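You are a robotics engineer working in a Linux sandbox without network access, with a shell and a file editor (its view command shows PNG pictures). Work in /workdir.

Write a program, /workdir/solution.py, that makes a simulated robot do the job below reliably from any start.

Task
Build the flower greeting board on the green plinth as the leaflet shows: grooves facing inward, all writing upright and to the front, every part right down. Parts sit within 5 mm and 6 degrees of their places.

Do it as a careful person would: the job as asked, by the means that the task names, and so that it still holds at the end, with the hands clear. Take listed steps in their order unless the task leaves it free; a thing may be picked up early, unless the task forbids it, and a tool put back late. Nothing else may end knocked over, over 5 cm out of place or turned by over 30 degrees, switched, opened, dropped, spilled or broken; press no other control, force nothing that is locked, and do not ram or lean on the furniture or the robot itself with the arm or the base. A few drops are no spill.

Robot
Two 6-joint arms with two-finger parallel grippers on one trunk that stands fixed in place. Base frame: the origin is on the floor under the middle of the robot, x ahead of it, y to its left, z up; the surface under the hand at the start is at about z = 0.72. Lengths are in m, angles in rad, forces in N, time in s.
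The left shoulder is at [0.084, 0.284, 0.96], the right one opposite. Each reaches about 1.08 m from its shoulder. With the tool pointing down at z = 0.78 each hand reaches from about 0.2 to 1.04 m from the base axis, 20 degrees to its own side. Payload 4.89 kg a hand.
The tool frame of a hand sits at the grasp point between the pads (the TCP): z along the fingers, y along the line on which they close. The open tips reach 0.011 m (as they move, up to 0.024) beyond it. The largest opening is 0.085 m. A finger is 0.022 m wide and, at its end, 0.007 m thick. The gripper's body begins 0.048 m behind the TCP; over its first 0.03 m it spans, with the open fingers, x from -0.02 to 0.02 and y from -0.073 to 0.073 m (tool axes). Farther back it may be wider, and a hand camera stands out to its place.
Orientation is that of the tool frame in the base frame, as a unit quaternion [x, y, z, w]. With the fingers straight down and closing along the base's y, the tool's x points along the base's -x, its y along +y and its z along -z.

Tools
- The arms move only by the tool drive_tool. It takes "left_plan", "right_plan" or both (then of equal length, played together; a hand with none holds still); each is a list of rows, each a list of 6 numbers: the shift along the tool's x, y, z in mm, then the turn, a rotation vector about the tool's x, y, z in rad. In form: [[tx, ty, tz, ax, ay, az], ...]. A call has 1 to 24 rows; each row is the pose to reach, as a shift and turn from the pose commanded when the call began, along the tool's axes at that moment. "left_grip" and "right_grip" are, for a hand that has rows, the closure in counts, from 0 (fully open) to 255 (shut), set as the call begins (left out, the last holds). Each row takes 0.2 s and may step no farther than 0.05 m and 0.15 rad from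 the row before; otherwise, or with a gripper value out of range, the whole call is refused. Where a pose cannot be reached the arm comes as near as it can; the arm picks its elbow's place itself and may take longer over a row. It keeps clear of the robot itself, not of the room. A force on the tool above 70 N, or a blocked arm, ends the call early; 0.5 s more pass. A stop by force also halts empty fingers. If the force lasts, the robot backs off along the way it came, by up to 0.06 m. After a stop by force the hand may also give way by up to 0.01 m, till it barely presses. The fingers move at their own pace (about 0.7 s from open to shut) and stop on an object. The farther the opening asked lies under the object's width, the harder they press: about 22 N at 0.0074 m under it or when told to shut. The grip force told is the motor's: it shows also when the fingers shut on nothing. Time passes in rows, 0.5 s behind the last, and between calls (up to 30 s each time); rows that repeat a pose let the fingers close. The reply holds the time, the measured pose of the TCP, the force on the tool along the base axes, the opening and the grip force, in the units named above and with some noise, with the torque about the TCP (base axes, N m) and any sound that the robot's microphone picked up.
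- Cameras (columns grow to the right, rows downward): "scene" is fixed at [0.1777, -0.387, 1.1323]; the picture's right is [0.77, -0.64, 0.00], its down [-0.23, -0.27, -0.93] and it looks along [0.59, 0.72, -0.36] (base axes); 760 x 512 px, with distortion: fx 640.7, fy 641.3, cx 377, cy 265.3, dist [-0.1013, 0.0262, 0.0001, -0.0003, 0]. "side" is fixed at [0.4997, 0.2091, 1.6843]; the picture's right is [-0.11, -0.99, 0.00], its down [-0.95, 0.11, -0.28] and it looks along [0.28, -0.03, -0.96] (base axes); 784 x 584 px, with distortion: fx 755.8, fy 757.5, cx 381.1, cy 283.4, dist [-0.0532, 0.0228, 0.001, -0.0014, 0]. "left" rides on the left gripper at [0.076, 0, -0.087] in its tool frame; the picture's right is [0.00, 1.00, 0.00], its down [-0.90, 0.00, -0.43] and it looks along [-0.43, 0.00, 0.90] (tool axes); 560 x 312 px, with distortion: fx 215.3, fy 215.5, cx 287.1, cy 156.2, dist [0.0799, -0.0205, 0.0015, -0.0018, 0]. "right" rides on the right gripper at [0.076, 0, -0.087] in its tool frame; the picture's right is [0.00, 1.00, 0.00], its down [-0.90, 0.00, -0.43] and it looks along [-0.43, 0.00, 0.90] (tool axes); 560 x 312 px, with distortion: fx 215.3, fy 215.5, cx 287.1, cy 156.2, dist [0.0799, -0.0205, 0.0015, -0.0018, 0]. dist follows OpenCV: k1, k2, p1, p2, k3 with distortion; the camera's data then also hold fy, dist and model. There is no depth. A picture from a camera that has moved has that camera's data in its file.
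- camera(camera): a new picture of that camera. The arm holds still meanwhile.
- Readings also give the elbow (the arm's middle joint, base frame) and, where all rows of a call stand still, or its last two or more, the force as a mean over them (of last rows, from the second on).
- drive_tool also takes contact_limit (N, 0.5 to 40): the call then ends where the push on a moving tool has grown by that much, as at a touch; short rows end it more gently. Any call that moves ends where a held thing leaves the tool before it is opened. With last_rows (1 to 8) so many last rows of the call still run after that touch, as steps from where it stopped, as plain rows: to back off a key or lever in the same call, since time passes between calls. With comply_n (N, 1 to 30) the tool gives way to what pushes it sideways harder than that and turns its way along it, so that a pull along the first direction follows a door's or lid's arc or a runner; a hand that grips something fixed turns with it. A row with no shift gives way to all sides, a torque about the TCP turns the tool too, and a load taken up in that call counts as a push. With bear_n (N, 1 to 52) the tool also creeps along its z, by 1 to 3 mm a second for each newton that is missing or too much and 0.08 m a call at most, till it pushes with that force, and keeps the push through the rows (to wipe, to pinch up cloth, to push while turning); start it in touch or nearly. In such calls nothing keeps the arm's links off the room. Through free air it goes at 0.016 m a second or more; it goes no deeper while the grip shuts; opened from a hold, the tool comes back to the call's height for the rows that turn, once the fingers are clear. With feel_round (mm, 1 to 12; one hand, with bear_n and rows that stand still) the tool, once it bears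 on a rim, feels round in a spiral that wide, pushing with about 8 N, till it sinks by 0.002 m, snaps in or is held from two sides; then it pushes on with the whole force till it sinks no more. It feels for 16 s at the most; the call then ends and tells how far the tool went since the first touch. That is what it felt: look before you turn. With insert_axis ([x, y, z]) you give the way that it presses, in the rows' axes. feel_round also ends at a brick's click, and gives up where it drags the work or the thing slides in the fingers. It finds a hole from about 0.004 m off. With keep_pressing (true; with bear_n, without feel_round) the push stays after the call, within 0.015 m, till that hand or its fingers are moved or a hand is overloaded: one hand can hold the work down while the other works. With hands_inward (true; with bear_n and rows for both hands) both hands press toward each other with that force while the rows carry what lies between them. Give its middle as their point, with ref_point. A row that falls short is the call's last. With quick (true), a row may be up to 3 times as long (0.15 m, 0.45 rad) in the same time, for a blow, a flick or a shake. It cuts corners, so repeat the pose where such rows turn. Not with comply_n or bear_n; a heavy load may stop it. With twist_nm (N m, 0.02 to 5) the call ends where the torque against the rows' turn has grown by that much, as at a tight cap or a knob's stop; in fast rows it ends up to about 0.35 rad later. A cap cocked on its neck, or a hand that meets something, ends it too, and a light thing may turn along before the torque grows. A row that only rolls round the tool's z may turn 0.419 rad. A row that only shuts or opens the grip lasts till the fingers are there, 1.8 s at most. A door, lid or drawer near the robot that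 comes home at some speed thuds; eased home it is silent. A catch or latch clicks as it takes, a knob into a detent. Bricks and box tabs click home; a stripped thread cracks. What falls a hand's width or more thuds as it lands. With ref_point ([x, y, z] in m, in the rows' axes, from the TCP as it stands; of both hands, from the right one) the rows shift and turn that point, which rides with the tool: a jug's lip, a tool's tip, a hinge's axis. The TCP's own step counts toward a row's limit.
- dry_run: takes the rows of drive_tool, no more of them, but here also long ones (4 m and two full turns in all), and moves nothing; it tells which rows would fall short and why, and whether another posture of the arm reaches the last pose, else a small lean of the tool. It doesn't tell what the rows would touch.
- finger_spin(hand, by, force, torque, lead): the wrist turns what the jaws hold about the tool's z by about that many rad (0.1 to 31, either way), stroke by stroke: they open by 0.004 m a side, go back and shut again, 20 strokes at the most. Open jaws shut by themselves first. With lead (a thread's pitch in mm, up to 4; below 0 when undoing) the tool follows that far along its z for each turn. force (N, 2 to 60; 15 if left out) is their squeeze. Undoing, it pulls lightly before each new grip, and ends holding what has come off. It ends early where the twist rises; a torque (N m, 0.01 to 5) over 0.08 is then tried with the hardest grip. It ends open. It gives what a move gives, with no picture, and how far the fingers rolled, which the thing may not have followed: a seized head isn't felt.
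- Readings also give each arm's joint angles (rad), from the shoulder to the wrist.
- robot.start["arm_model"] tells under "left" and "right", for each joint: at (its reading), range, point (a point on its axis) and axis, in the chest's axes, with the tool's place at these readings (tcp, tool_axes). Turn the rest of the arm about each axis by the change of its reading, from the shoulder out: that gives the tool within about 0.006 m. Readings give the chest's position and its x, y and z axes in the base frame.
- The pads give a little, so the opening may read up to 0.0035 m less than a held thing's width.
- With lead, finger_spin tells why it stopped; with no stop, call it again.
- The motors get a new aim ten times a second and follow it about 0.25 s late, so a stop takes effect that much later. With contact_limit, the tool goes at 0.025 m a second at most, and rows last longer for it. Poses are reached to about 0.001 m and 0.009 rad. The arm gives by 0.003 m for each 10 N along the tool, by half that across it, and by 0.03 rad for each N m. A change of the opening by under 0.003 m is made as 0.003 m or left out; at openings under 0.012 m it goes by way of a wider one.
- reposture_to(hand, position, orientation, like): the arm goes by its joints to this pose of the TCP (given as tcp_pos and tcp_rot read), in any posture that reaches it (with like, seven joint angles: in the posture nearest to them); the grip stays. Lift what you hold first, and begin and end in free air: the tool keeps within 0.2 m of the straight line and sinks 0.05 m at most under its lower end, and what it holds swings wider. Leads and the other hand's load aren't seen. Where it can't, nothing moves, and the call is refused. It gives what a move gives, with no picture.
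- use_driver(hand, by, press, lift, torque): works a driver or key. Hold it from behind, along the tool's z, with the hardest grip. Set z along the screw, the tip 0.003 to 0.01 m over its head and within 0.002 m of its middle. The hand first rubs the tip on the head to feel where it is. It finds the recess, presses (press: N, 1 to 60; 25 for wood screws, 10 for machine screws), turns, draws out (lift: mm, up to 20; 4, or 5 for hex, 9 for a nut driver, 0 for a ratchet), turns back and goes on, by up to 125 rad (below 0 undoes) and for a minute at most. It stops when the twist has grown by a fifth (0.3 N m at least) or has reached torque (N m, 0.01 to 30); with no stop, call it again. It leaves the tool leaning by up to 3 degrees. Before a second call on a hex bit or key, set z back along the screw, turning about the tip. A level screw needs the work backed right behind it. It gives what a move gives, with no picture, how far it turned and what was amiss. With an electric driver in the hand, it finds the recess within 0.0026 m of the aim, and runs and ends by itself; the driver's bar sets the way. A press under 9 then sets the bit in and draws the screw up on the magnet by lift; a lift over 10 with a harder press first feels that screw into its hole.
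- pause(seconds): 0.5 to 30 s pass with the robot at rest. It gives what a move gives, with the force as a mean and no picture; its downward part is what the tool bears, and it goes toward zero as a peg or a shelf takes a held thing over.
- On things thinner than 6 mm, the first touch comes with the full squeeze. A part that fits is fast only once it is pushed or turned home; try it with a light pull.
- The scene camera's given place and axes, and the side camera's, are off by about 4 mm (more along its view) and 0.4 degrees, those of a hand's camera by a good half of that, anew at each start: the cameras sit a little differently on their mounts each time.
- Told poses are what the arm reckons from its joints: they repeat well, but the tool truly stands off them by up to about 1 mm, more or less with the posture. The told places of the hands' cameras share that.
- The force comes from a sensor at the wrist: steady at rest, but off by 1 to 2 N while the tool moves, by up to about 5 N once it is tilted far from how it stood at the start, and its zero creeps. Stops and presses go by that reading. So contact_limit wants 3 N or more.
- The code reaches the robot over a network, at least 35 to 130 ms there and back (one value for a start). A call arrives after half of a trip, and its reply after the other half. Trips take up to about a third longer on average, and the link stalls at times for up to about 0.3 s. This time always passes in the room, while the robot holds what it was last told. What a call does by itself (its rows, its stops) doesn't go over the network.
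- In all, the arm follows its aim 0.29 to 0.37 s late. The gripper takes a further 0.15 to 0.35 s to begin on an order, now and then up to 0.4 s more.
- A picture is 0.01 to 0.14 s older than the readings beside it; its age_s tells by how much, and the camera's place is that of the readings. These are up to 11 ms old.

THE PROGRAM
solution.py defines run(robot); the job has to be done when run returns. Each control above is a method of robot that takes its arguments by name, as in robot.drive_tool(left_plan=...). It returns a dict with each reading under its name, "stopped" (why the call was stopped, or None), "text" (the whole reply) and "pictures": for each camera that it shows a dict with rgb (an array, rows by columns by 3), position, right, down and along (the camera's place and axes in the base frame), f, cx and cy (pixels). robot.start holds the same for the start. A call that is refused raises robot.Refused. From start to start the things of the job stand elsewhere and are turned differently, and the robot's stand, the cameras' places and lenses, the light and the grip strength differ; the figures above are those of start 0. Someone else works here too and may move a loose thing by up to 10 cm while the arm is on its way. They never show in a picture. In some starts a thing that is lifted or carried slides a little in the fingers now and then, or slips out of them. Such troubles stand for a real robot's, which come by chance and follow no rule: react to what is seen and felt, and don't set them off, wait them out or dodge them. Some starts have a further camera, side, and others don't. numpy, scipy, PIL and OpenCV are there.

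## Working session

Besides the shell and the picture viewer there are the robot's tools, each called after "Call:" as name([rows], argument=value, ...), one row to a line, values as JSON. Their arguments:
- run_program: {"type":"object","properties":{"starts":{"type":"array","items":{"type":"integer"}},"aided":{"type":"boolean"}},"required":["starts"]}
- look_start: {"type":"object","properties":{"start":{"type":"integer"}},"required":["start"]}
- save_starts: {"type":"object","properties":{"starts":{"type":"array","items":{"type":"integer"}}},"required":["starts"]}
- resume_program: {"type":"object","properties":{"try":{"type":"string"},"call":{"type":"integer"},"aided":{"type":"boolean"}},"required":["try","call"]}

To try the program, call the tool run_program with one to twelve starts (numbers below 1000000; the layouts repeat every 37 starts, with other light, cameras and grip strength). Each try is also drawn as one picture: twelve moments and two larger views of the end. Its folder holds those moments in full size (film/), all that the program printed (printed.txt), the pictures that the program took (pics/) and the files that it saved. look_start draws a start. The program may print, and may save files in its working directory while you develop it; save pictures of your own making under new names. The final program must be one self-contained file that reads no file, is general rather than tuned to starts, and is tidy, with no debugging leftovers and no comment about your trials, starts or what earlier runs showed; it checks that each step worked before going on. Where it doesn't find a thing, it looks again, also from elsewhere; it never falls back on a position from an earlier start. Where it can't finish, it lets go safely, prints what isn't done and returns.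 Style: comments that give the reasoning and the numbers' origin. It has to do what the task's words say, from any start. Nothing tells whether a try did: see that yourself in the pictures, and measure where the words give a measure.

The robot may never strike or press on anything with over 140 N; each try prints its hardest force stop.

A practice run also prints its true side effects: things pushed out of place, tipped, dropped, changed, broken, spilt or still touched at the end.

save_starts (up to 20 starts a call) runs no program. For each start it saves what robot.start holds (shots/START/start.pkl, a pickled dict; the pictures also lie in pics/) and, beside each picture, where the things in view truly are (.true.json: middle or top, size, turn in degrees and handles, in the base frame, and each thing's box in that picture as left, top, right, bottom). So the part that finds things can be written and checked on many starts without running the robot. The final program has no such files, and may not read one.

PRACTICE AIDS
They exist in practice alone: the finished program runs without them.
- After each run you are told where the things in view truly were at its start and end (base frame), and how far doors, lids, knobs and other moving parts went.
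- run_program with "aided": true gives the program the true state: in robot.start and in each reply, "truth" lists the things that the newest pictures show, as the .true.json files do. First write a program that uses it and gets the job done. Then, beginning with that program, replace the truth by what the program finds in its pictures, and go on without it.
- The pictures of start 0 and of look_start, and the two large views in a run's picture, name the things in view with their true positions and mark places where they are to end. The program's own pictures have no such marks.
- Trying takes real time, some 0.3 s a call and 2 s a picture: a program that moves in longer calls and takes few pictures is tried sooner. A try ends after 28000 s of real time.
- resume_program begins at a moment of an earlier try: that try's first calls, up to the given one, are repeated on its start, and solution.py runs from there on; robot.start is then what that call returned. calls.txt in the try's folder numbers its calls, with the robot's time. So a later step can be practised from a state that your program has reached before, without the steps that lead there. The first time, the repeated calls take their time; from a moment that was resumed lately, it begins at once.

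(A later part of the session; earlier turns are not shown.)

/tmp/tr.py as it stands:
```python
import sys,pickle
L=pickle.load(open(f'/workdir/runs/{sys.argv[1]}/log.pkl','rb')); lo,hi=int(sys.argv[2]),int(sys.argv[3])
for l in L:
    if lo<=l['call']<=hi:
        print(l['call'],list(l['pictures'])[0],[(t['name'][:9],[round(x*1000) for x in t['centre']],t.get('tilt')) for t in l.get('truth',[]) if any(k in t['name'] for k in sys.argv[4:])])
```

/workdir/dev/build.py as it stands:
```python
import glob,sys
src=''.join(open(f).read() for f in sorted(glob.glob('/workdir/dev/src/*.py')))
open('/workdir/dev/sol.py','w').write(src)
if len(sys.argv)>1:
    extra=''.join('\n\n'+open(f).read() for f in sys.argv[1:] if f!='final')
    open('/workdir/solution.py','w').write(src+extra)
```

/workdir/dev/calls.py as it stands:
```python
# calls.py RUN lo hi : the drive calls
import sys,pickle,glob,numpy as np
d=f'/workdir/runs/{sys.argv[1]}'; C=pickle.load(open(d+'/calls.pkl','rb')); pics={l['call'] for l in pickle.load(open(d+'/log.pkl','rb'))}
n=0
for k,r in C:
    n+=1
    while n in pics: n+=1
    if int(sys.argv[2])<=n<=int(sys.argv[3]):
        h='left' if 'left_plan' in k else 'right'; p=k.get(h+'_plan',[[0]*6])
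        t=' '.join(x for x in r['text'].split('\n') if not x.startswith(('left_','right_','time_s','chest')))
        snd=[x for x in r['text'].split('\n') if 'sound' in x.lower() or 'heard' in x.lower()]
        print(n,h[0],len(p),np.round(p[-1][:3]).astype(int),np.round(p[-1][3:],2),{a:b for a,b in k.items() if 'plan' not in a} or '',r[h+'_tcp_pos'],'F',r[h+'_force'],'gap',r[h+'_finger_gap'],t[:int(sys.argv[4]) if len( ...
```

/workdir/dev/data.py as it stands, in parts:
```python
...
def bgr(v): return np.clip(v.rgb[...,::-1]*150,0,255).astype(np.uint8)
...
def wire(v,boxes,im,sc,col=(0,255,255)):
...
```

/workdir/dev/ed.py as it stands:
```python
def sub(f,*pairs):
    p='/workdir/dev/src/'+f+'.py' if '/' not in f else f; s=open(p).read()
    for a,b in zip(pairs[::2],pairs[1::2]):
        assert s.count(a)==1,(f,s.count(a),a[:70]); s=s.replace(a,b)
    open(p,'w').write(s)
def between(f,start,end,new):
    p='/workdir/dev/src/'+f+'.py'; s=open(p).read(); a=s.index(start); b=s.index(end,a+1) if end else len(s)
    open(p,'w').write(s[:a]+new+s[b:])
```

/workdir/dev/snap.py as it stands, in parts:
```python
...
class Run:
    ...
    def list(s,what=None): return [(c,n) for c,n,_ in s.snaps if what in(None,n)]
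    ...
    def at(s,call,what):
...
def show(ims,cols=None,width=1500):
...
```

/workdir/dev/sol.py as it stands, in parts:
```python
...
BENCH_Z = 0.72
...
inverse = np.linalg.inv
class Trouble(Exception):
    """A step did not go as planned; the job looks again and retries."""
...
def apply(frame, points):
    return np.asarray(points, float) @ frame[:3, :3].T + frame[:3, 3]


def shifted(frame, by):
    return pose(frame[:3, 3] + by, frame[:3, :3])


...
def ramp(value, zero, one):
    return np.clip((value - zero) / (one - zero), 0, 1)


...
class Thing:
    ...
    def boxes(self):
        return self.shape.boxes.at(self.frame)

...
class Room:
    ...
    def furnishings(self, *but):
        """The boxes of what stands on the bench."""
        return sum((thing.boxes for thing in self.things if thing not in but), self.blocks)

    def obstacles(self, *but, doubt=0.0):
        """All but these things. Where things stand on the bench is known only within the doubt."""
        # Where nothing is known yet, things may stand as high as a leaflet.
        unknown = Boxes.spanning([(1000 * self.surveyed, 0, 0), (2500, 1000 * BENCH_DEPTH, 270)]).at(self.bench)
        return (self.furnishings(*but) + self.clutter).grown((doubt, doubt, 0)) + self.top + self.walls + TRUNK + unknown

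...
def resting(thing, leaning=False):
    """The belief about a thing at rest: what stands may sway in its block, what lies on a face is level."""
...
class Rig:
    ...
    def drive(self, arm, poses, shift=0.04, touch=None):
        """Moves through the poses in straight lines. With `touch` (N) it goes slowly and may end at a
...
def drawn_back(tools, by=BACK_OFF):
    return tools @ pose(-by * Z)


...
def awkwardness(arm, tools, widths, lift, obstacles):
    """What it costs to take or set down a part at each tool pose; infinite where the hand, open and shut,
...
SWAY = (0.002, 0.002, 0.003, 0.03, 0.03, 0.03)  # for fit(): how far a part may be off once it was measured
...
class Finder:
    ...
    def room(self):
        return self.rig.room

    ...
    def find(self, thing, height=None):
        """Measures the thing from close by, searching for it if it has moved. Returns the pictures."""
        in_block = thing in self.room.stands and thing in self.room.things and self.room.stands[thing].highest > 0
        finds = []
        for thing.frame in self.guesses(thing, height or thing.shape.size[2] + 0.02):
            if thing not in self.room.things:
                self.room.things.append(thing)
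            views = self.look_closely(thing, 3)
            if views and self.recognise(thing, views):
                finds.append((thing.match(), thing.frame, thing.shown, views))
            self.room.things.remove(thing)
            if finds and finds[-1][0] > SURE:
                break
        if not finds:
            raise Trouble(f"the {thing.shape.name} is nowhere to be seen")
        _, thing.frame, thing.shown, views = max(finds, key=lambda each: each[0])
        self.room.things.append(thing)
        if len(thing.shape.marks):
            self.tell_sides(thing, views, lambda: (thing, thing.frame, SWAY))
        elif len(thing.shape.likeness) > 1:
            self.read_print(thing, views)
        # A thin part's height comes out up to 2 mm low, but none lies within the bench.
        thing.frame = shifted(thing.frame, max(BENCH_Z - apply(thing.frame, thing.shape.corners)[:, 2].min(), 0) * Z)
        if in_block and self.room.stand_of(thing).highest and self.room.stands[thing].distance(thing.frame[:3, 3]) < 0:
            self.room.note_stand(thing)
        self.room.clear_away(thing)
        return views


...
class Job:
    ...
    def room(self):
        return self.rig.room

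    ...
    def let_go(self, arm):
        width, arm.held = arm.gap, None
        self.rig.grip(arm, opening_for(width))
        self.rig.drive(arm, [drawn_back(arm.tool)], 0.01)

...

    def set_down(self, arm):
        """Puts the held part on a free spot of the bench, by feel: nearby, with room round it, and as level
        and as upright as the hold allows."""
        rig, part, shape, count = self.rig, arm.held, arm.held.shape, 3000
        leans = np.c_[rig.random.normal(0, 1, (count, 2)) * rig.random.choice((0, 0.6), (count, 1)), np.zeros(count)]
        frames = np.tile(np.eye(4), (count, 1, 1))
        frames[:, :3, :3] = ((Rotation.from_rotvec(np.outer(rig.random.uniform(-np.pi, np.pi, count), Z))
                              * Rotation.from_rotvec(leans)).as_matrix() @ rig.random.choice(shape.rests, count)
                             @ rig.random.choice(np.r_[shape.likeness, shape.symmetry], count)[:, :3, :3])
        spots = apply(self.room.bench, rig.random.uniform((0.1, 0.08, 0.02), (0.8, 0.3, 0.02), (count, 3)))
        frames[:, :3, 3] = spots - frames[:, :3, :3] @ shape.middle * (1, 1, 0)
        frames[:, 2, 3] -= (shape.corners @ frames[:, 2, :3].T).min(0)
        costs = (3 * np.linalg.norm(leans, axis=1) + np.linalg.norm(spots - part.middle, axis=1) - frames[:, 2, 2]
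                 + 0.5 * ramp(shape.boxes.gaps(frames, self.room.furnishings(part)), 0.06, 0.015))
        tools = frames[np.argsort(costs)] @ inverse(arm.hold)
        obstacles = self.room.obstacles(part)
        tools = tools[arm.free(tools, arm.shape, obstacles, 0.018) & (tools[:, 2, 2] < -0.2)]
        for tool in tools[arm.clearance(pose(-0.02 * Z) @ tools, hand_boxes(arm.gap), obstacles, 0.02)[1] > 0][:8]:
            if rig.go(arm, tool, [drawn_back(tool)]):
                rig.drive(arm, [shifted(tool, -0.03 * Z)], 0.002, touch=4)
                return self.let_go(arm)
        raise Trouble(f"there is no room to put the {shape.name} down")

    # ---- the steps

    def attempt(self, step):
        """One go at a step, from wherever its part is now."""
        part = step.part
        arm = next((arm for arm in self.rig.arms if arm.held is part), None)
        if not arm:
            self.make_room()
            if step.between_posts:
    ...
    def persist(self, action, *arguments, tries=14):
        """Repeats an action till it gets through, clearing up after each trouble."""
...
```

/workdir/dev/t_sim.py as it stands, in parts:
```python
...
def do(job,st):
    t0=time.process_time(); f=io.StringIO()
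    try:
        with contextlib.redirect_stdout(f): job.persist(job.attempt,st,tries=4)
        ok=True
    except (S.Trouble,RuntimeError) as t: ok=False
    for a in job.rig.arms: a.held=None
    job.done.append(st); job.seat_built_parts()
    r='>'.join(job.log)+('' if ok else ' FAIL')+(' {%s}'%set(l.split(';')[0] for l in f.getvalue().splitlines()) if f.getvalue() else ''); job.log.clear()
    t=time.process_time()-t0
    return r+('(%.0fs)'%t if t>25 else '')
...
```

```bash
cd /workdir/dev; export PYTHONPATH=.:$PYTHONPATH; grep "recognise crown" ../runs/030_start128/debug.txt | cut -c1-170; python calls.py 030_start128 31 38 30;  python /tmp/tr.py 030_start128 30 45 crown | head -3; cat > /tmp/c.py <<'E'
from snap import *
R=Run('030_start128'); R.start=Run('023_start128').start
job,args=R.at(43,'attempt'); p=job.steps[4].part; print(p.frame, S.apply(S.inverse(job.room.bench),p.middle))
job,args=R.at(43,'recognise'); ims=[]
for v in args[1][:3]:
    v.rgb; im=cv2.resize(bgr(v),None,fx=1.2,fy=1.2); wire(v,p.boxes+job.room.blocks,im,1.2); ims.append(im[::-1,::-1])
show(ims)
E
python /tmp/c.py
```

```text
  23 1154s  recognise crown True 0.82 le139/163 le192/199 le90/138 e20/27 err[-1.5 0.5 -1.4] yaw 0.1 tilt 0.9/0
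  43 1199s  recognise crown True 0.85 le121/143 le178/194 le129/148 e9/12 err[-0.3 0.0 0.3] yaw 0.0 tilt 93.2/94
 183 1519s  recognise crown True 0.81 le144/199 le122/146 le189/202 e13/22 err[-0.3 0.3 0.9] yaw 0.1 tilt 92.9/94
31 l 6 [0 0 0] [0. 0. 0.] {'left_grip': 189} [0.785, 0.1317, 0.917] F [0.2, 0.3, 0.6] gap 0.0319 left joints allow a turn about 
32 l 10 [  0  -1 -35] [-0.  0.  0.] {'contact_limit': 4.5} [0.7849, 0.1316, 0.9514] F [0.4, 0.4, -1.3] gap 0.0319 left joints allow a turn about 
33 l 17 [-61 155 137] [ 0.24 -0.26  1.19]  [0.6267, 0.1738, 0.8131] F [0.1, -0.1, -1.0] gap 0.0319 left joints allow a turn about 
34 l 18 [11  1 29] [ 0. -0.  0.] {'contact_limit': 4} [0.6257, 0.1733, 0.786] F [0.7, 0.3, 0.4] gap 0.0319 left joints allow a turn about 
35 l 6 [0 0 0] [0. 0. 0.] {'left_grip': 117} [0.6258, 0.1733, 0.786] F [0.6, 1.1, -0.5] gap 0.0464 left joints allow a turn about 
36 l 8 [  0   0 -50] [ 0. -0. -0.]  [0.6103, 0.1679, 0.8324] F [0.5, 0.8, -0.6] gap 0.0464 left joints allow a turn about 
37 l 5 [-13  -6 -83] [-0.01 -0.03  0.1 ]  [0.5968, 0.1596, 0.9158] F [0.8, 0.9, -0.1] gap 0.0464 left joints allow a turn about 
38 left [('pink flow', [594, 209, 744], 94)]
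40 left [('pink flow', [594, 209, 744], 94)]
43 left [('pink flow', [594, 209, 744], 94)]
[[-0.92 -0.18 -0.35  0.6 ]
 [-0.35 -0.01  0.94  0.18]
 [-0.17  0.98 -0.06  0.76]
 [ 0.    0.    0.    1.  ]] [0.28 0.05 0.04]
```

View /workdir/v.png

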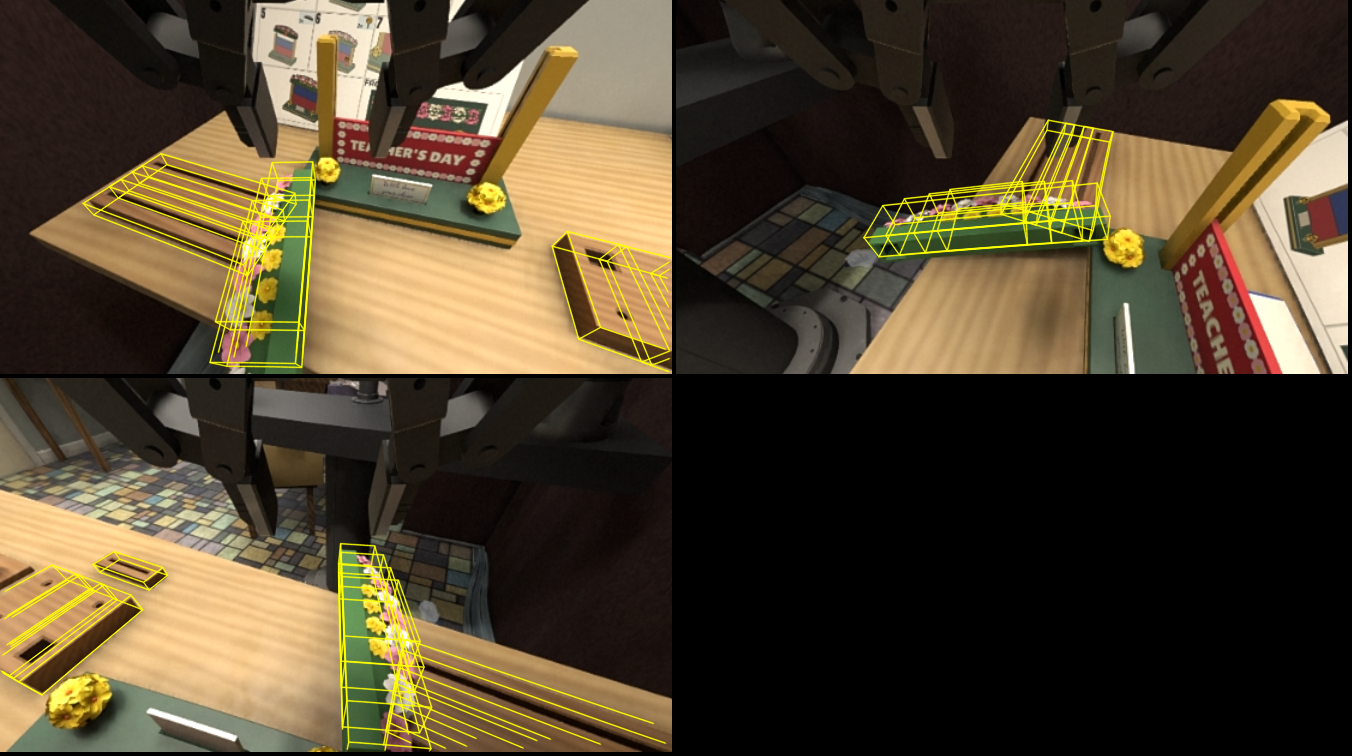

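```bash
cd /workdir/dev; export PYTHONPATH=.:$PYTHONPATH; cat > /tmp/e.py <<'E'
from ed import *
sub('85_find','''        # A thin part's height comes out up to 2 mm low, but none lies within the bench.
        thing.frame = shifted(thing.frame, max(BENCH_Z - apply(thing.frame, thing.shape.corners)[:, 2].min(), 0) * Z)
''','''        sunk = BENCH_Z - apply(thing.frame, thing.shape.corners)[:, 2].min()
        thing.frame = shifted(thing.frame, np.clip(sunk, 0, 0.002) * Z)  # a thin part's height comes out that low
''',"lambda: (thing, thing.frame, SWAY))","lambda: resting(thing))")
between('90_job','    def set_down(self, arm):','    # ---- the steps','''    def set_down(self, arm):
        """Puts the held part on a free spot of the bench, by feel: nearby, with room round it, and as level
        and as upright as the hold allows."""
        rig, part, shape, count = self.rig, arm.held, arm.held.shape, 30000
        leans = np.c_[rig.random.normal(0, 1, (count, 2)) * rig.random.choice((0, 0.6), (count, 1)), np.zeros(count)]
        frames = np.tile(np.eye(4), (count, 1, 1))
        frames[:, :3, :3] = ((Rotation.from_rotvec(np.outer(rig.random.uniform(-np.pi, np.pi, count), Z))
                              * Rotation.from_rotvec(leans)).as_matrix() @ rig.random.choice(shape.rests, count)
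                             @ rig.random.choice(np.r_[shape.likeness, shape.symmetry], count)[:, :3, :3])
        spots = apply(self.room.bench, rig.random.uniform((0.06, 0.06, 0), (0.8, 0.36, 0), (count, 3)))
        frames[:, :3, 3] = spots - frames[:, :3, :3] @ shape.middle * (1, 1, 0)
        frames[:, 2, 3] -= (shape.corners @ frames[:, 2, :3].T).min(0)
        on_bench = (inverse(self.room.bench) @ frames)[:, :2]
        usable = ((on_bench[..., :3] @ shape.corners.T + on_bench[..., 3:]).min((1, 2)) > 0.01) & (
            (frames @ inverse(arm.hold))[:, 2, 2] < -0.2)
        frames, leans, spots = frames[usable], leans[usable], spots[usable]
        gaps = shape.boxes.gaps(frames, self.room.furnishings(part) + self.room.clutter)
        costs = (3 * np.linalg.norm(leans, axis=1) + np.linalg.norm(spots - part.middle, axis=1) - frames[:, 2, 2]
                 + ramp(gaps, 0.05, 0))
        tools = frames[gaps > 0.008][np.argsort(costs[gaps > 0.008])][:1000] @ inverse(arm.hold)
        clear = np.isfinite(awkwardness(arm, tools, arm.gap, 0.02, self.room.obstacles(part, doubt=0.005)))
        for tool in tools[clear][:8]:
            if rig.go(arm, shifted(tool, 0.025 * Z), [drawn_back(tool)]):
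                rig.drive(arm, [shifted(tool, -0.01 * Z)], 0.002, touch=4)
                return self.let_go(arm)
        raise Trouble(f"there is no room to put the {shape.name} down")

''')
E
python /tmp/e.py; python build.py; cat > /tmp/c.py <<'E'
from snap import *
import time
def test(run,call,what,start=None):
    R=Run(run)
    if start: R.start=Run(start).start
    job,args=R.at(call,what); arm=[a for a in job.rig.arms if a.held][0]; part=arm.held
    got=[]
    def go(a,goal,*r,**k):
        way=job.rig.way(a,a.tool,goal,a.shape,job.room.obstacles(a.held),a.held,a.hold)
        if way: got.append(goal@a.hold)
        return bool(way)
    job.rig.go=go; job.rig.drive=lambda *a,**k:None; job.let_go=lambda a:None; t=time.time()
    try:
        job.set_down(arm); f=got[0]; f=S.shifted(f,-.025*S.Z)
        print(run,call,part.shape.name,'gap %.0f'%(arm.gap*1e3),(S.apply(S.inverse(job.room.bench)@f,part.shape.middle)*1e3).round(),'up',f[2,:3],'room %.0f'%(1e3*part.shape.boxes.gaps(f[None],job.room.furnishings(part))[0]),'%.1fs'%(time.time()-t))
    except S.Trouble as e: print(run,call,e)
test('030_start128',34,'set_down','023_start128')
R=Run('023_start126')
for c,_ in R.list('set_in')+R.list('hand_over'): test('023_start126',c,_)
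E
python /tmp/c.py
```

```text
030_start128 34 crown gap 32 [401.  75.  30.] up [ 0. -0.  1.] room 30 1.1s
023_start126 73 post gap 18 [549. 253.  86.] up [0. 0. 1.] room 30 0.5s
023_start126 106 post gap 18 [559. 248.  87.] up [-0. -0.  1.] room 30 0.4s
023_start126 151 red panel gap 5 [400.  71.  33.] up [-0. -0.  1.] room 30 0.6s
023_start126 185 red panel gap 5 [398.  61.  33.] up [ 0. -0.  1.] room 30 0.6s
023_start126 229 blue panel gap 5 [400.  70.  33.] up [-0. -0.  1.] room 30 0.6s
023_start126 261 blue panel gap 5 [382.  62.  33.] up [ 0. -0.  1.] room 30 0.5s
023_start126 303 crown gap 32 [391.  78.  30.] up [0. 0. 1.] room 30 1.2s
023_start126 367 crown gap 62 [395.  91.  16.] up [-0.  1.  0.] room 25 0.9s
023_start126 379 crown gap 32 [531. 357.  30.] up [0. 0. 1.] room 30 1.2s
023_start126 413 posy gap 34 [638. 312.  28.] up [ 0. -0.  1.] room 30 0.6s
023_start126 447 posy gap 34 [497.  66.  28.] up [-0. -0.  1.] room 30 0.7s
023_start126 488 posy gap 36 [424.  78.  21.] up [ 0.67  0.67 -0.32] room 30 0.7s
023_start126 501 posy gap 35 [691.  61.  28.] up [0. 0. 1.] room 30 0.6s
023_start126 545 name card gap 64 [504.  79.  20.] up [-0. -0.  1.] room 30 0.5s
023_start126 367 crown gap 62 [395.  91.  16.] up [-0.  1.  0.] room 25 0.8s
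023_start126 488 posy gap 36 [424.  78.  21.] up [ 0.67  0.67 -0.32] room 30 0.6s
```

```bash
cd /workdir/dev; export PYTHONPATH=.:$PYTHONPATH; python - <<'E'
from ed import *
sub('90_job','''        on_bench = (inverse(self.room.bench) @ frames)[:, :2]
        usable = ((on_bench[..., :3] @ shape.corners.T + on_bench[..., 3:]).min((1, 2)) > 0.01) & (
            (frames @ inverse(arm.hold))[:, 2, 2] < -0.2)
        frames, leans, spots = frames[usable], leans[usable], spots[usable]
        gaps = shape.boxes.gaps(frames, self.room.furnishings(part) + self.room.clutter)
        costs = (3 * np.linalg.norm(leans, axis=1) + np.linalg.norm(spots - part.middle, axis=1) - frames[:, 2, 2]
                 + ramp(gaps, 0.05, 0))
        tools = frames[gaps > 0.008][np.argsort(costs[gaps > 0.008])][:1000] @ inverse(arm.hold)
''','''        insets = ((inverse(self.room.bench) @ frames)[:, :2] @ np.insert(shape.corners, 3, 1, axis=1).T).min((1, 2))
        gaps = shape.boxes.gaps(frames, self.room.furnishings(part) + self.room.clutter)
        costs = (3 * np.linalg.norm(leans, axis=1) + np.linalg.norm(spots - part.middle, axis=1) - frames[:, 2, 2]
                 + ramp(gaps, 0.03, 0) + 0.7 * ramp(insets, 0.12, 0))  # it may topple, and must not leave the bench
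        tools = frames @ inverse(arm.hold)
        usable = (insets > 0.01) & (gaps > 0.008) & (tools[:, 2, 2] < -0.2)
        tools = tools[usable][np.argsort(costs[usable])[:1000]]
''')
sub('./t_sim.py',"job.persist(job.attempt,st,tries=4)","job.persist(job.attempt,st,tries=5)")
E
python build.py; python /tmp/c.py | head -9; (python t_sim.py drop 500 "range(0,14)" "[2,3,4,7,0]" > /tmp/d1.txt 2>&1 & python t_sim.py drop 500 "range(14,28)" "[2,3,4,7,0]" > /tmp/d2.txt 2>&1; wait); cut -c1-170 /tmp/d1.txt /tmp/d2.txt
```

```text
030_start128 34 crown gap 32 [401.  75.  30.] up [ 0. -0.  1.] room 30 1.5s
023_start126 73 post gap 18 [549. 253.  86.] up [0. 0. 1.] room 30 0.5s
023_start126 106 post gap 18 [559. 248.  87.] up [-0. -0.  1.] room 30 0.6s
023_start126 151 red panel gap 5 [546. 285.  33.] up [-0. -0.  1.] room 28 0.8s
023_start126 185 red panel gap 5 [579. 274.  33.] up [ 0. -0.  1.] room 28 1.0s
023_start126 229 blue panel gap 5 [537. 287.  33.] up [-0. -0.  1.] room 27 1.1s
023_start126 261 blue panel gap 5 [545. 288.  33.] up [ 0. -0.  1.] room 30 0.8s
023_start126 303 crown gap 32 [529. 356.  30.] up [0. 0. 1.] room 27 1.9s
023_start126 367 crown gap 62 [389. 102.  16.] up [-0.  1.  0.] room 23 1.5s
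500 24 crown [485.  37.] gap 11 l0/62>r37/32
501 33 left post [585. 234.] gap 5 l22/18
502 7 red panel [413. 165.] gap 5 NUDGE[  4. -20.]>r7/66>l46/5 {{'NT red panel where it was'}}
503 9 crown [418.  63.] gap 0 NUDGE[19. 35.]>l7/62>r31/32 {{'NT crown where it was'}}
505 30 left post [418. 160.] gap 6 r7/18>l65/18
506 21 blue panel [146. 220.] gap 8 l7/66>r57/5
507 26 blue panel [ 81. 216.] gap 8 l7/66>r13/5
508 18 left post [511. 177.] gap 2 r7/18>l51/18
509 36 blue panel [ 80. 201.] gap 3 NUDGE[0. 0.]>NUDGE[0. 0.]>NUDGE[0. 0.]>NUDGE[0. 0.]>NUDGE[0. 0.] FAIL {{'NT blue panel where it was'}}
510 9 crown [403.  49.] gap 13 NUDGE[29. 28.]>l7/62>r35/32 {{'NT crown where it was'}}
511 28 left post [553. 310.] gap 9 r7/18>l40/18
513 35 blue panel [178. 213.] gap 2 r7/66>l77/5>r22/5
514 33 name card [433. 110.] gap 30 r0/40>l23/64
515 5 name card [442.  54.] gap 30 l0/40>r1/64
516 7 red panel [365. 159.] gap 16 NUDGE[ -6. -70.]>r7/66>l20/5 {{'NT red panel where it was'}}
517 21 name card [665.  57.] gap 1 l0/64>r81/3>l51/64
518 9 blue panel [142. 201.] gap 11 NUDGE[52. 29.]>NUDGE[26. 15.]>NUDGE[0. 0.]>NUDGE[0. 0.]>NUDGE[0. 0.] FAIL {{'NT blue panel where it was'}}(32s)
520 10 blue panel [ 45. 200.] gap 11 NUDGE[0. 0.]>NUDGE[0. 0.]>NUDGE[0. 0.]>NUDGE[0. 0.]>NUDGE[0. 0.] FAIL {{'NT blue panel where it was'}}
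521 5 name card [497.  80.] gap 6 r0/40>l0/64
524 3 red panel [105. 226.] gap 7 l7/66>r54/5>l21/5(45s)
525 26 name card [453. 154.] gap 5 l0/64>r56/3>l78/64
526 20 blue panel [ 90. 278.] gap 3 l0/66>r49/5>l47/5
527 33 crown [379.  71.] gap 15 l0/62>r78/32
```

```bash
cd /workdir; wc -l dev/src/*.py; ls dev
```

```text
   178 dev/src/10_base.py
    98 dev/src/20_arm_shape.py
   121 dev/src/30_view.py
   195 dev/src/40_shapes.py
   194 dev/src/50_fit.py
   221 dev/src/60_room.py
   279 dev/src/70_arm.py
   158 dev/src/80_grasp.py
   161 dev/src/85_find.py
   679 dev/src/90_job.py
  2284 total
a.txt
b.txt
build.py
cal0.pkl
calls.py
cam.py
cols.py
data.py
ed.py
fake.py
mont.py
out.txt
sh.py
show.py
snap.py
sol.py
spy.py
src
t_all.sh
t_bench.py
t_cal.py
t_col.py
t_drop.py
t_gam.py
t_gauge.py
t_hollow.py
t_kin.py
t_learn.py
t_ortho.py
t_pick.py
t_plan.py
t_print.py
t_r.py
t_rec.py
t_room.py
t_search.py
t_short.py
t_sides.py
t_sim.py
t_survey.py
t_why.py
t_why2.py
t_x.py
t_z.py
verdict.py
x_at.py
x_debug.py
x_inject.py
x_list.py
x_nudge.py
x_push.py
x_resume.py
x_survey.py
xlib.py
```

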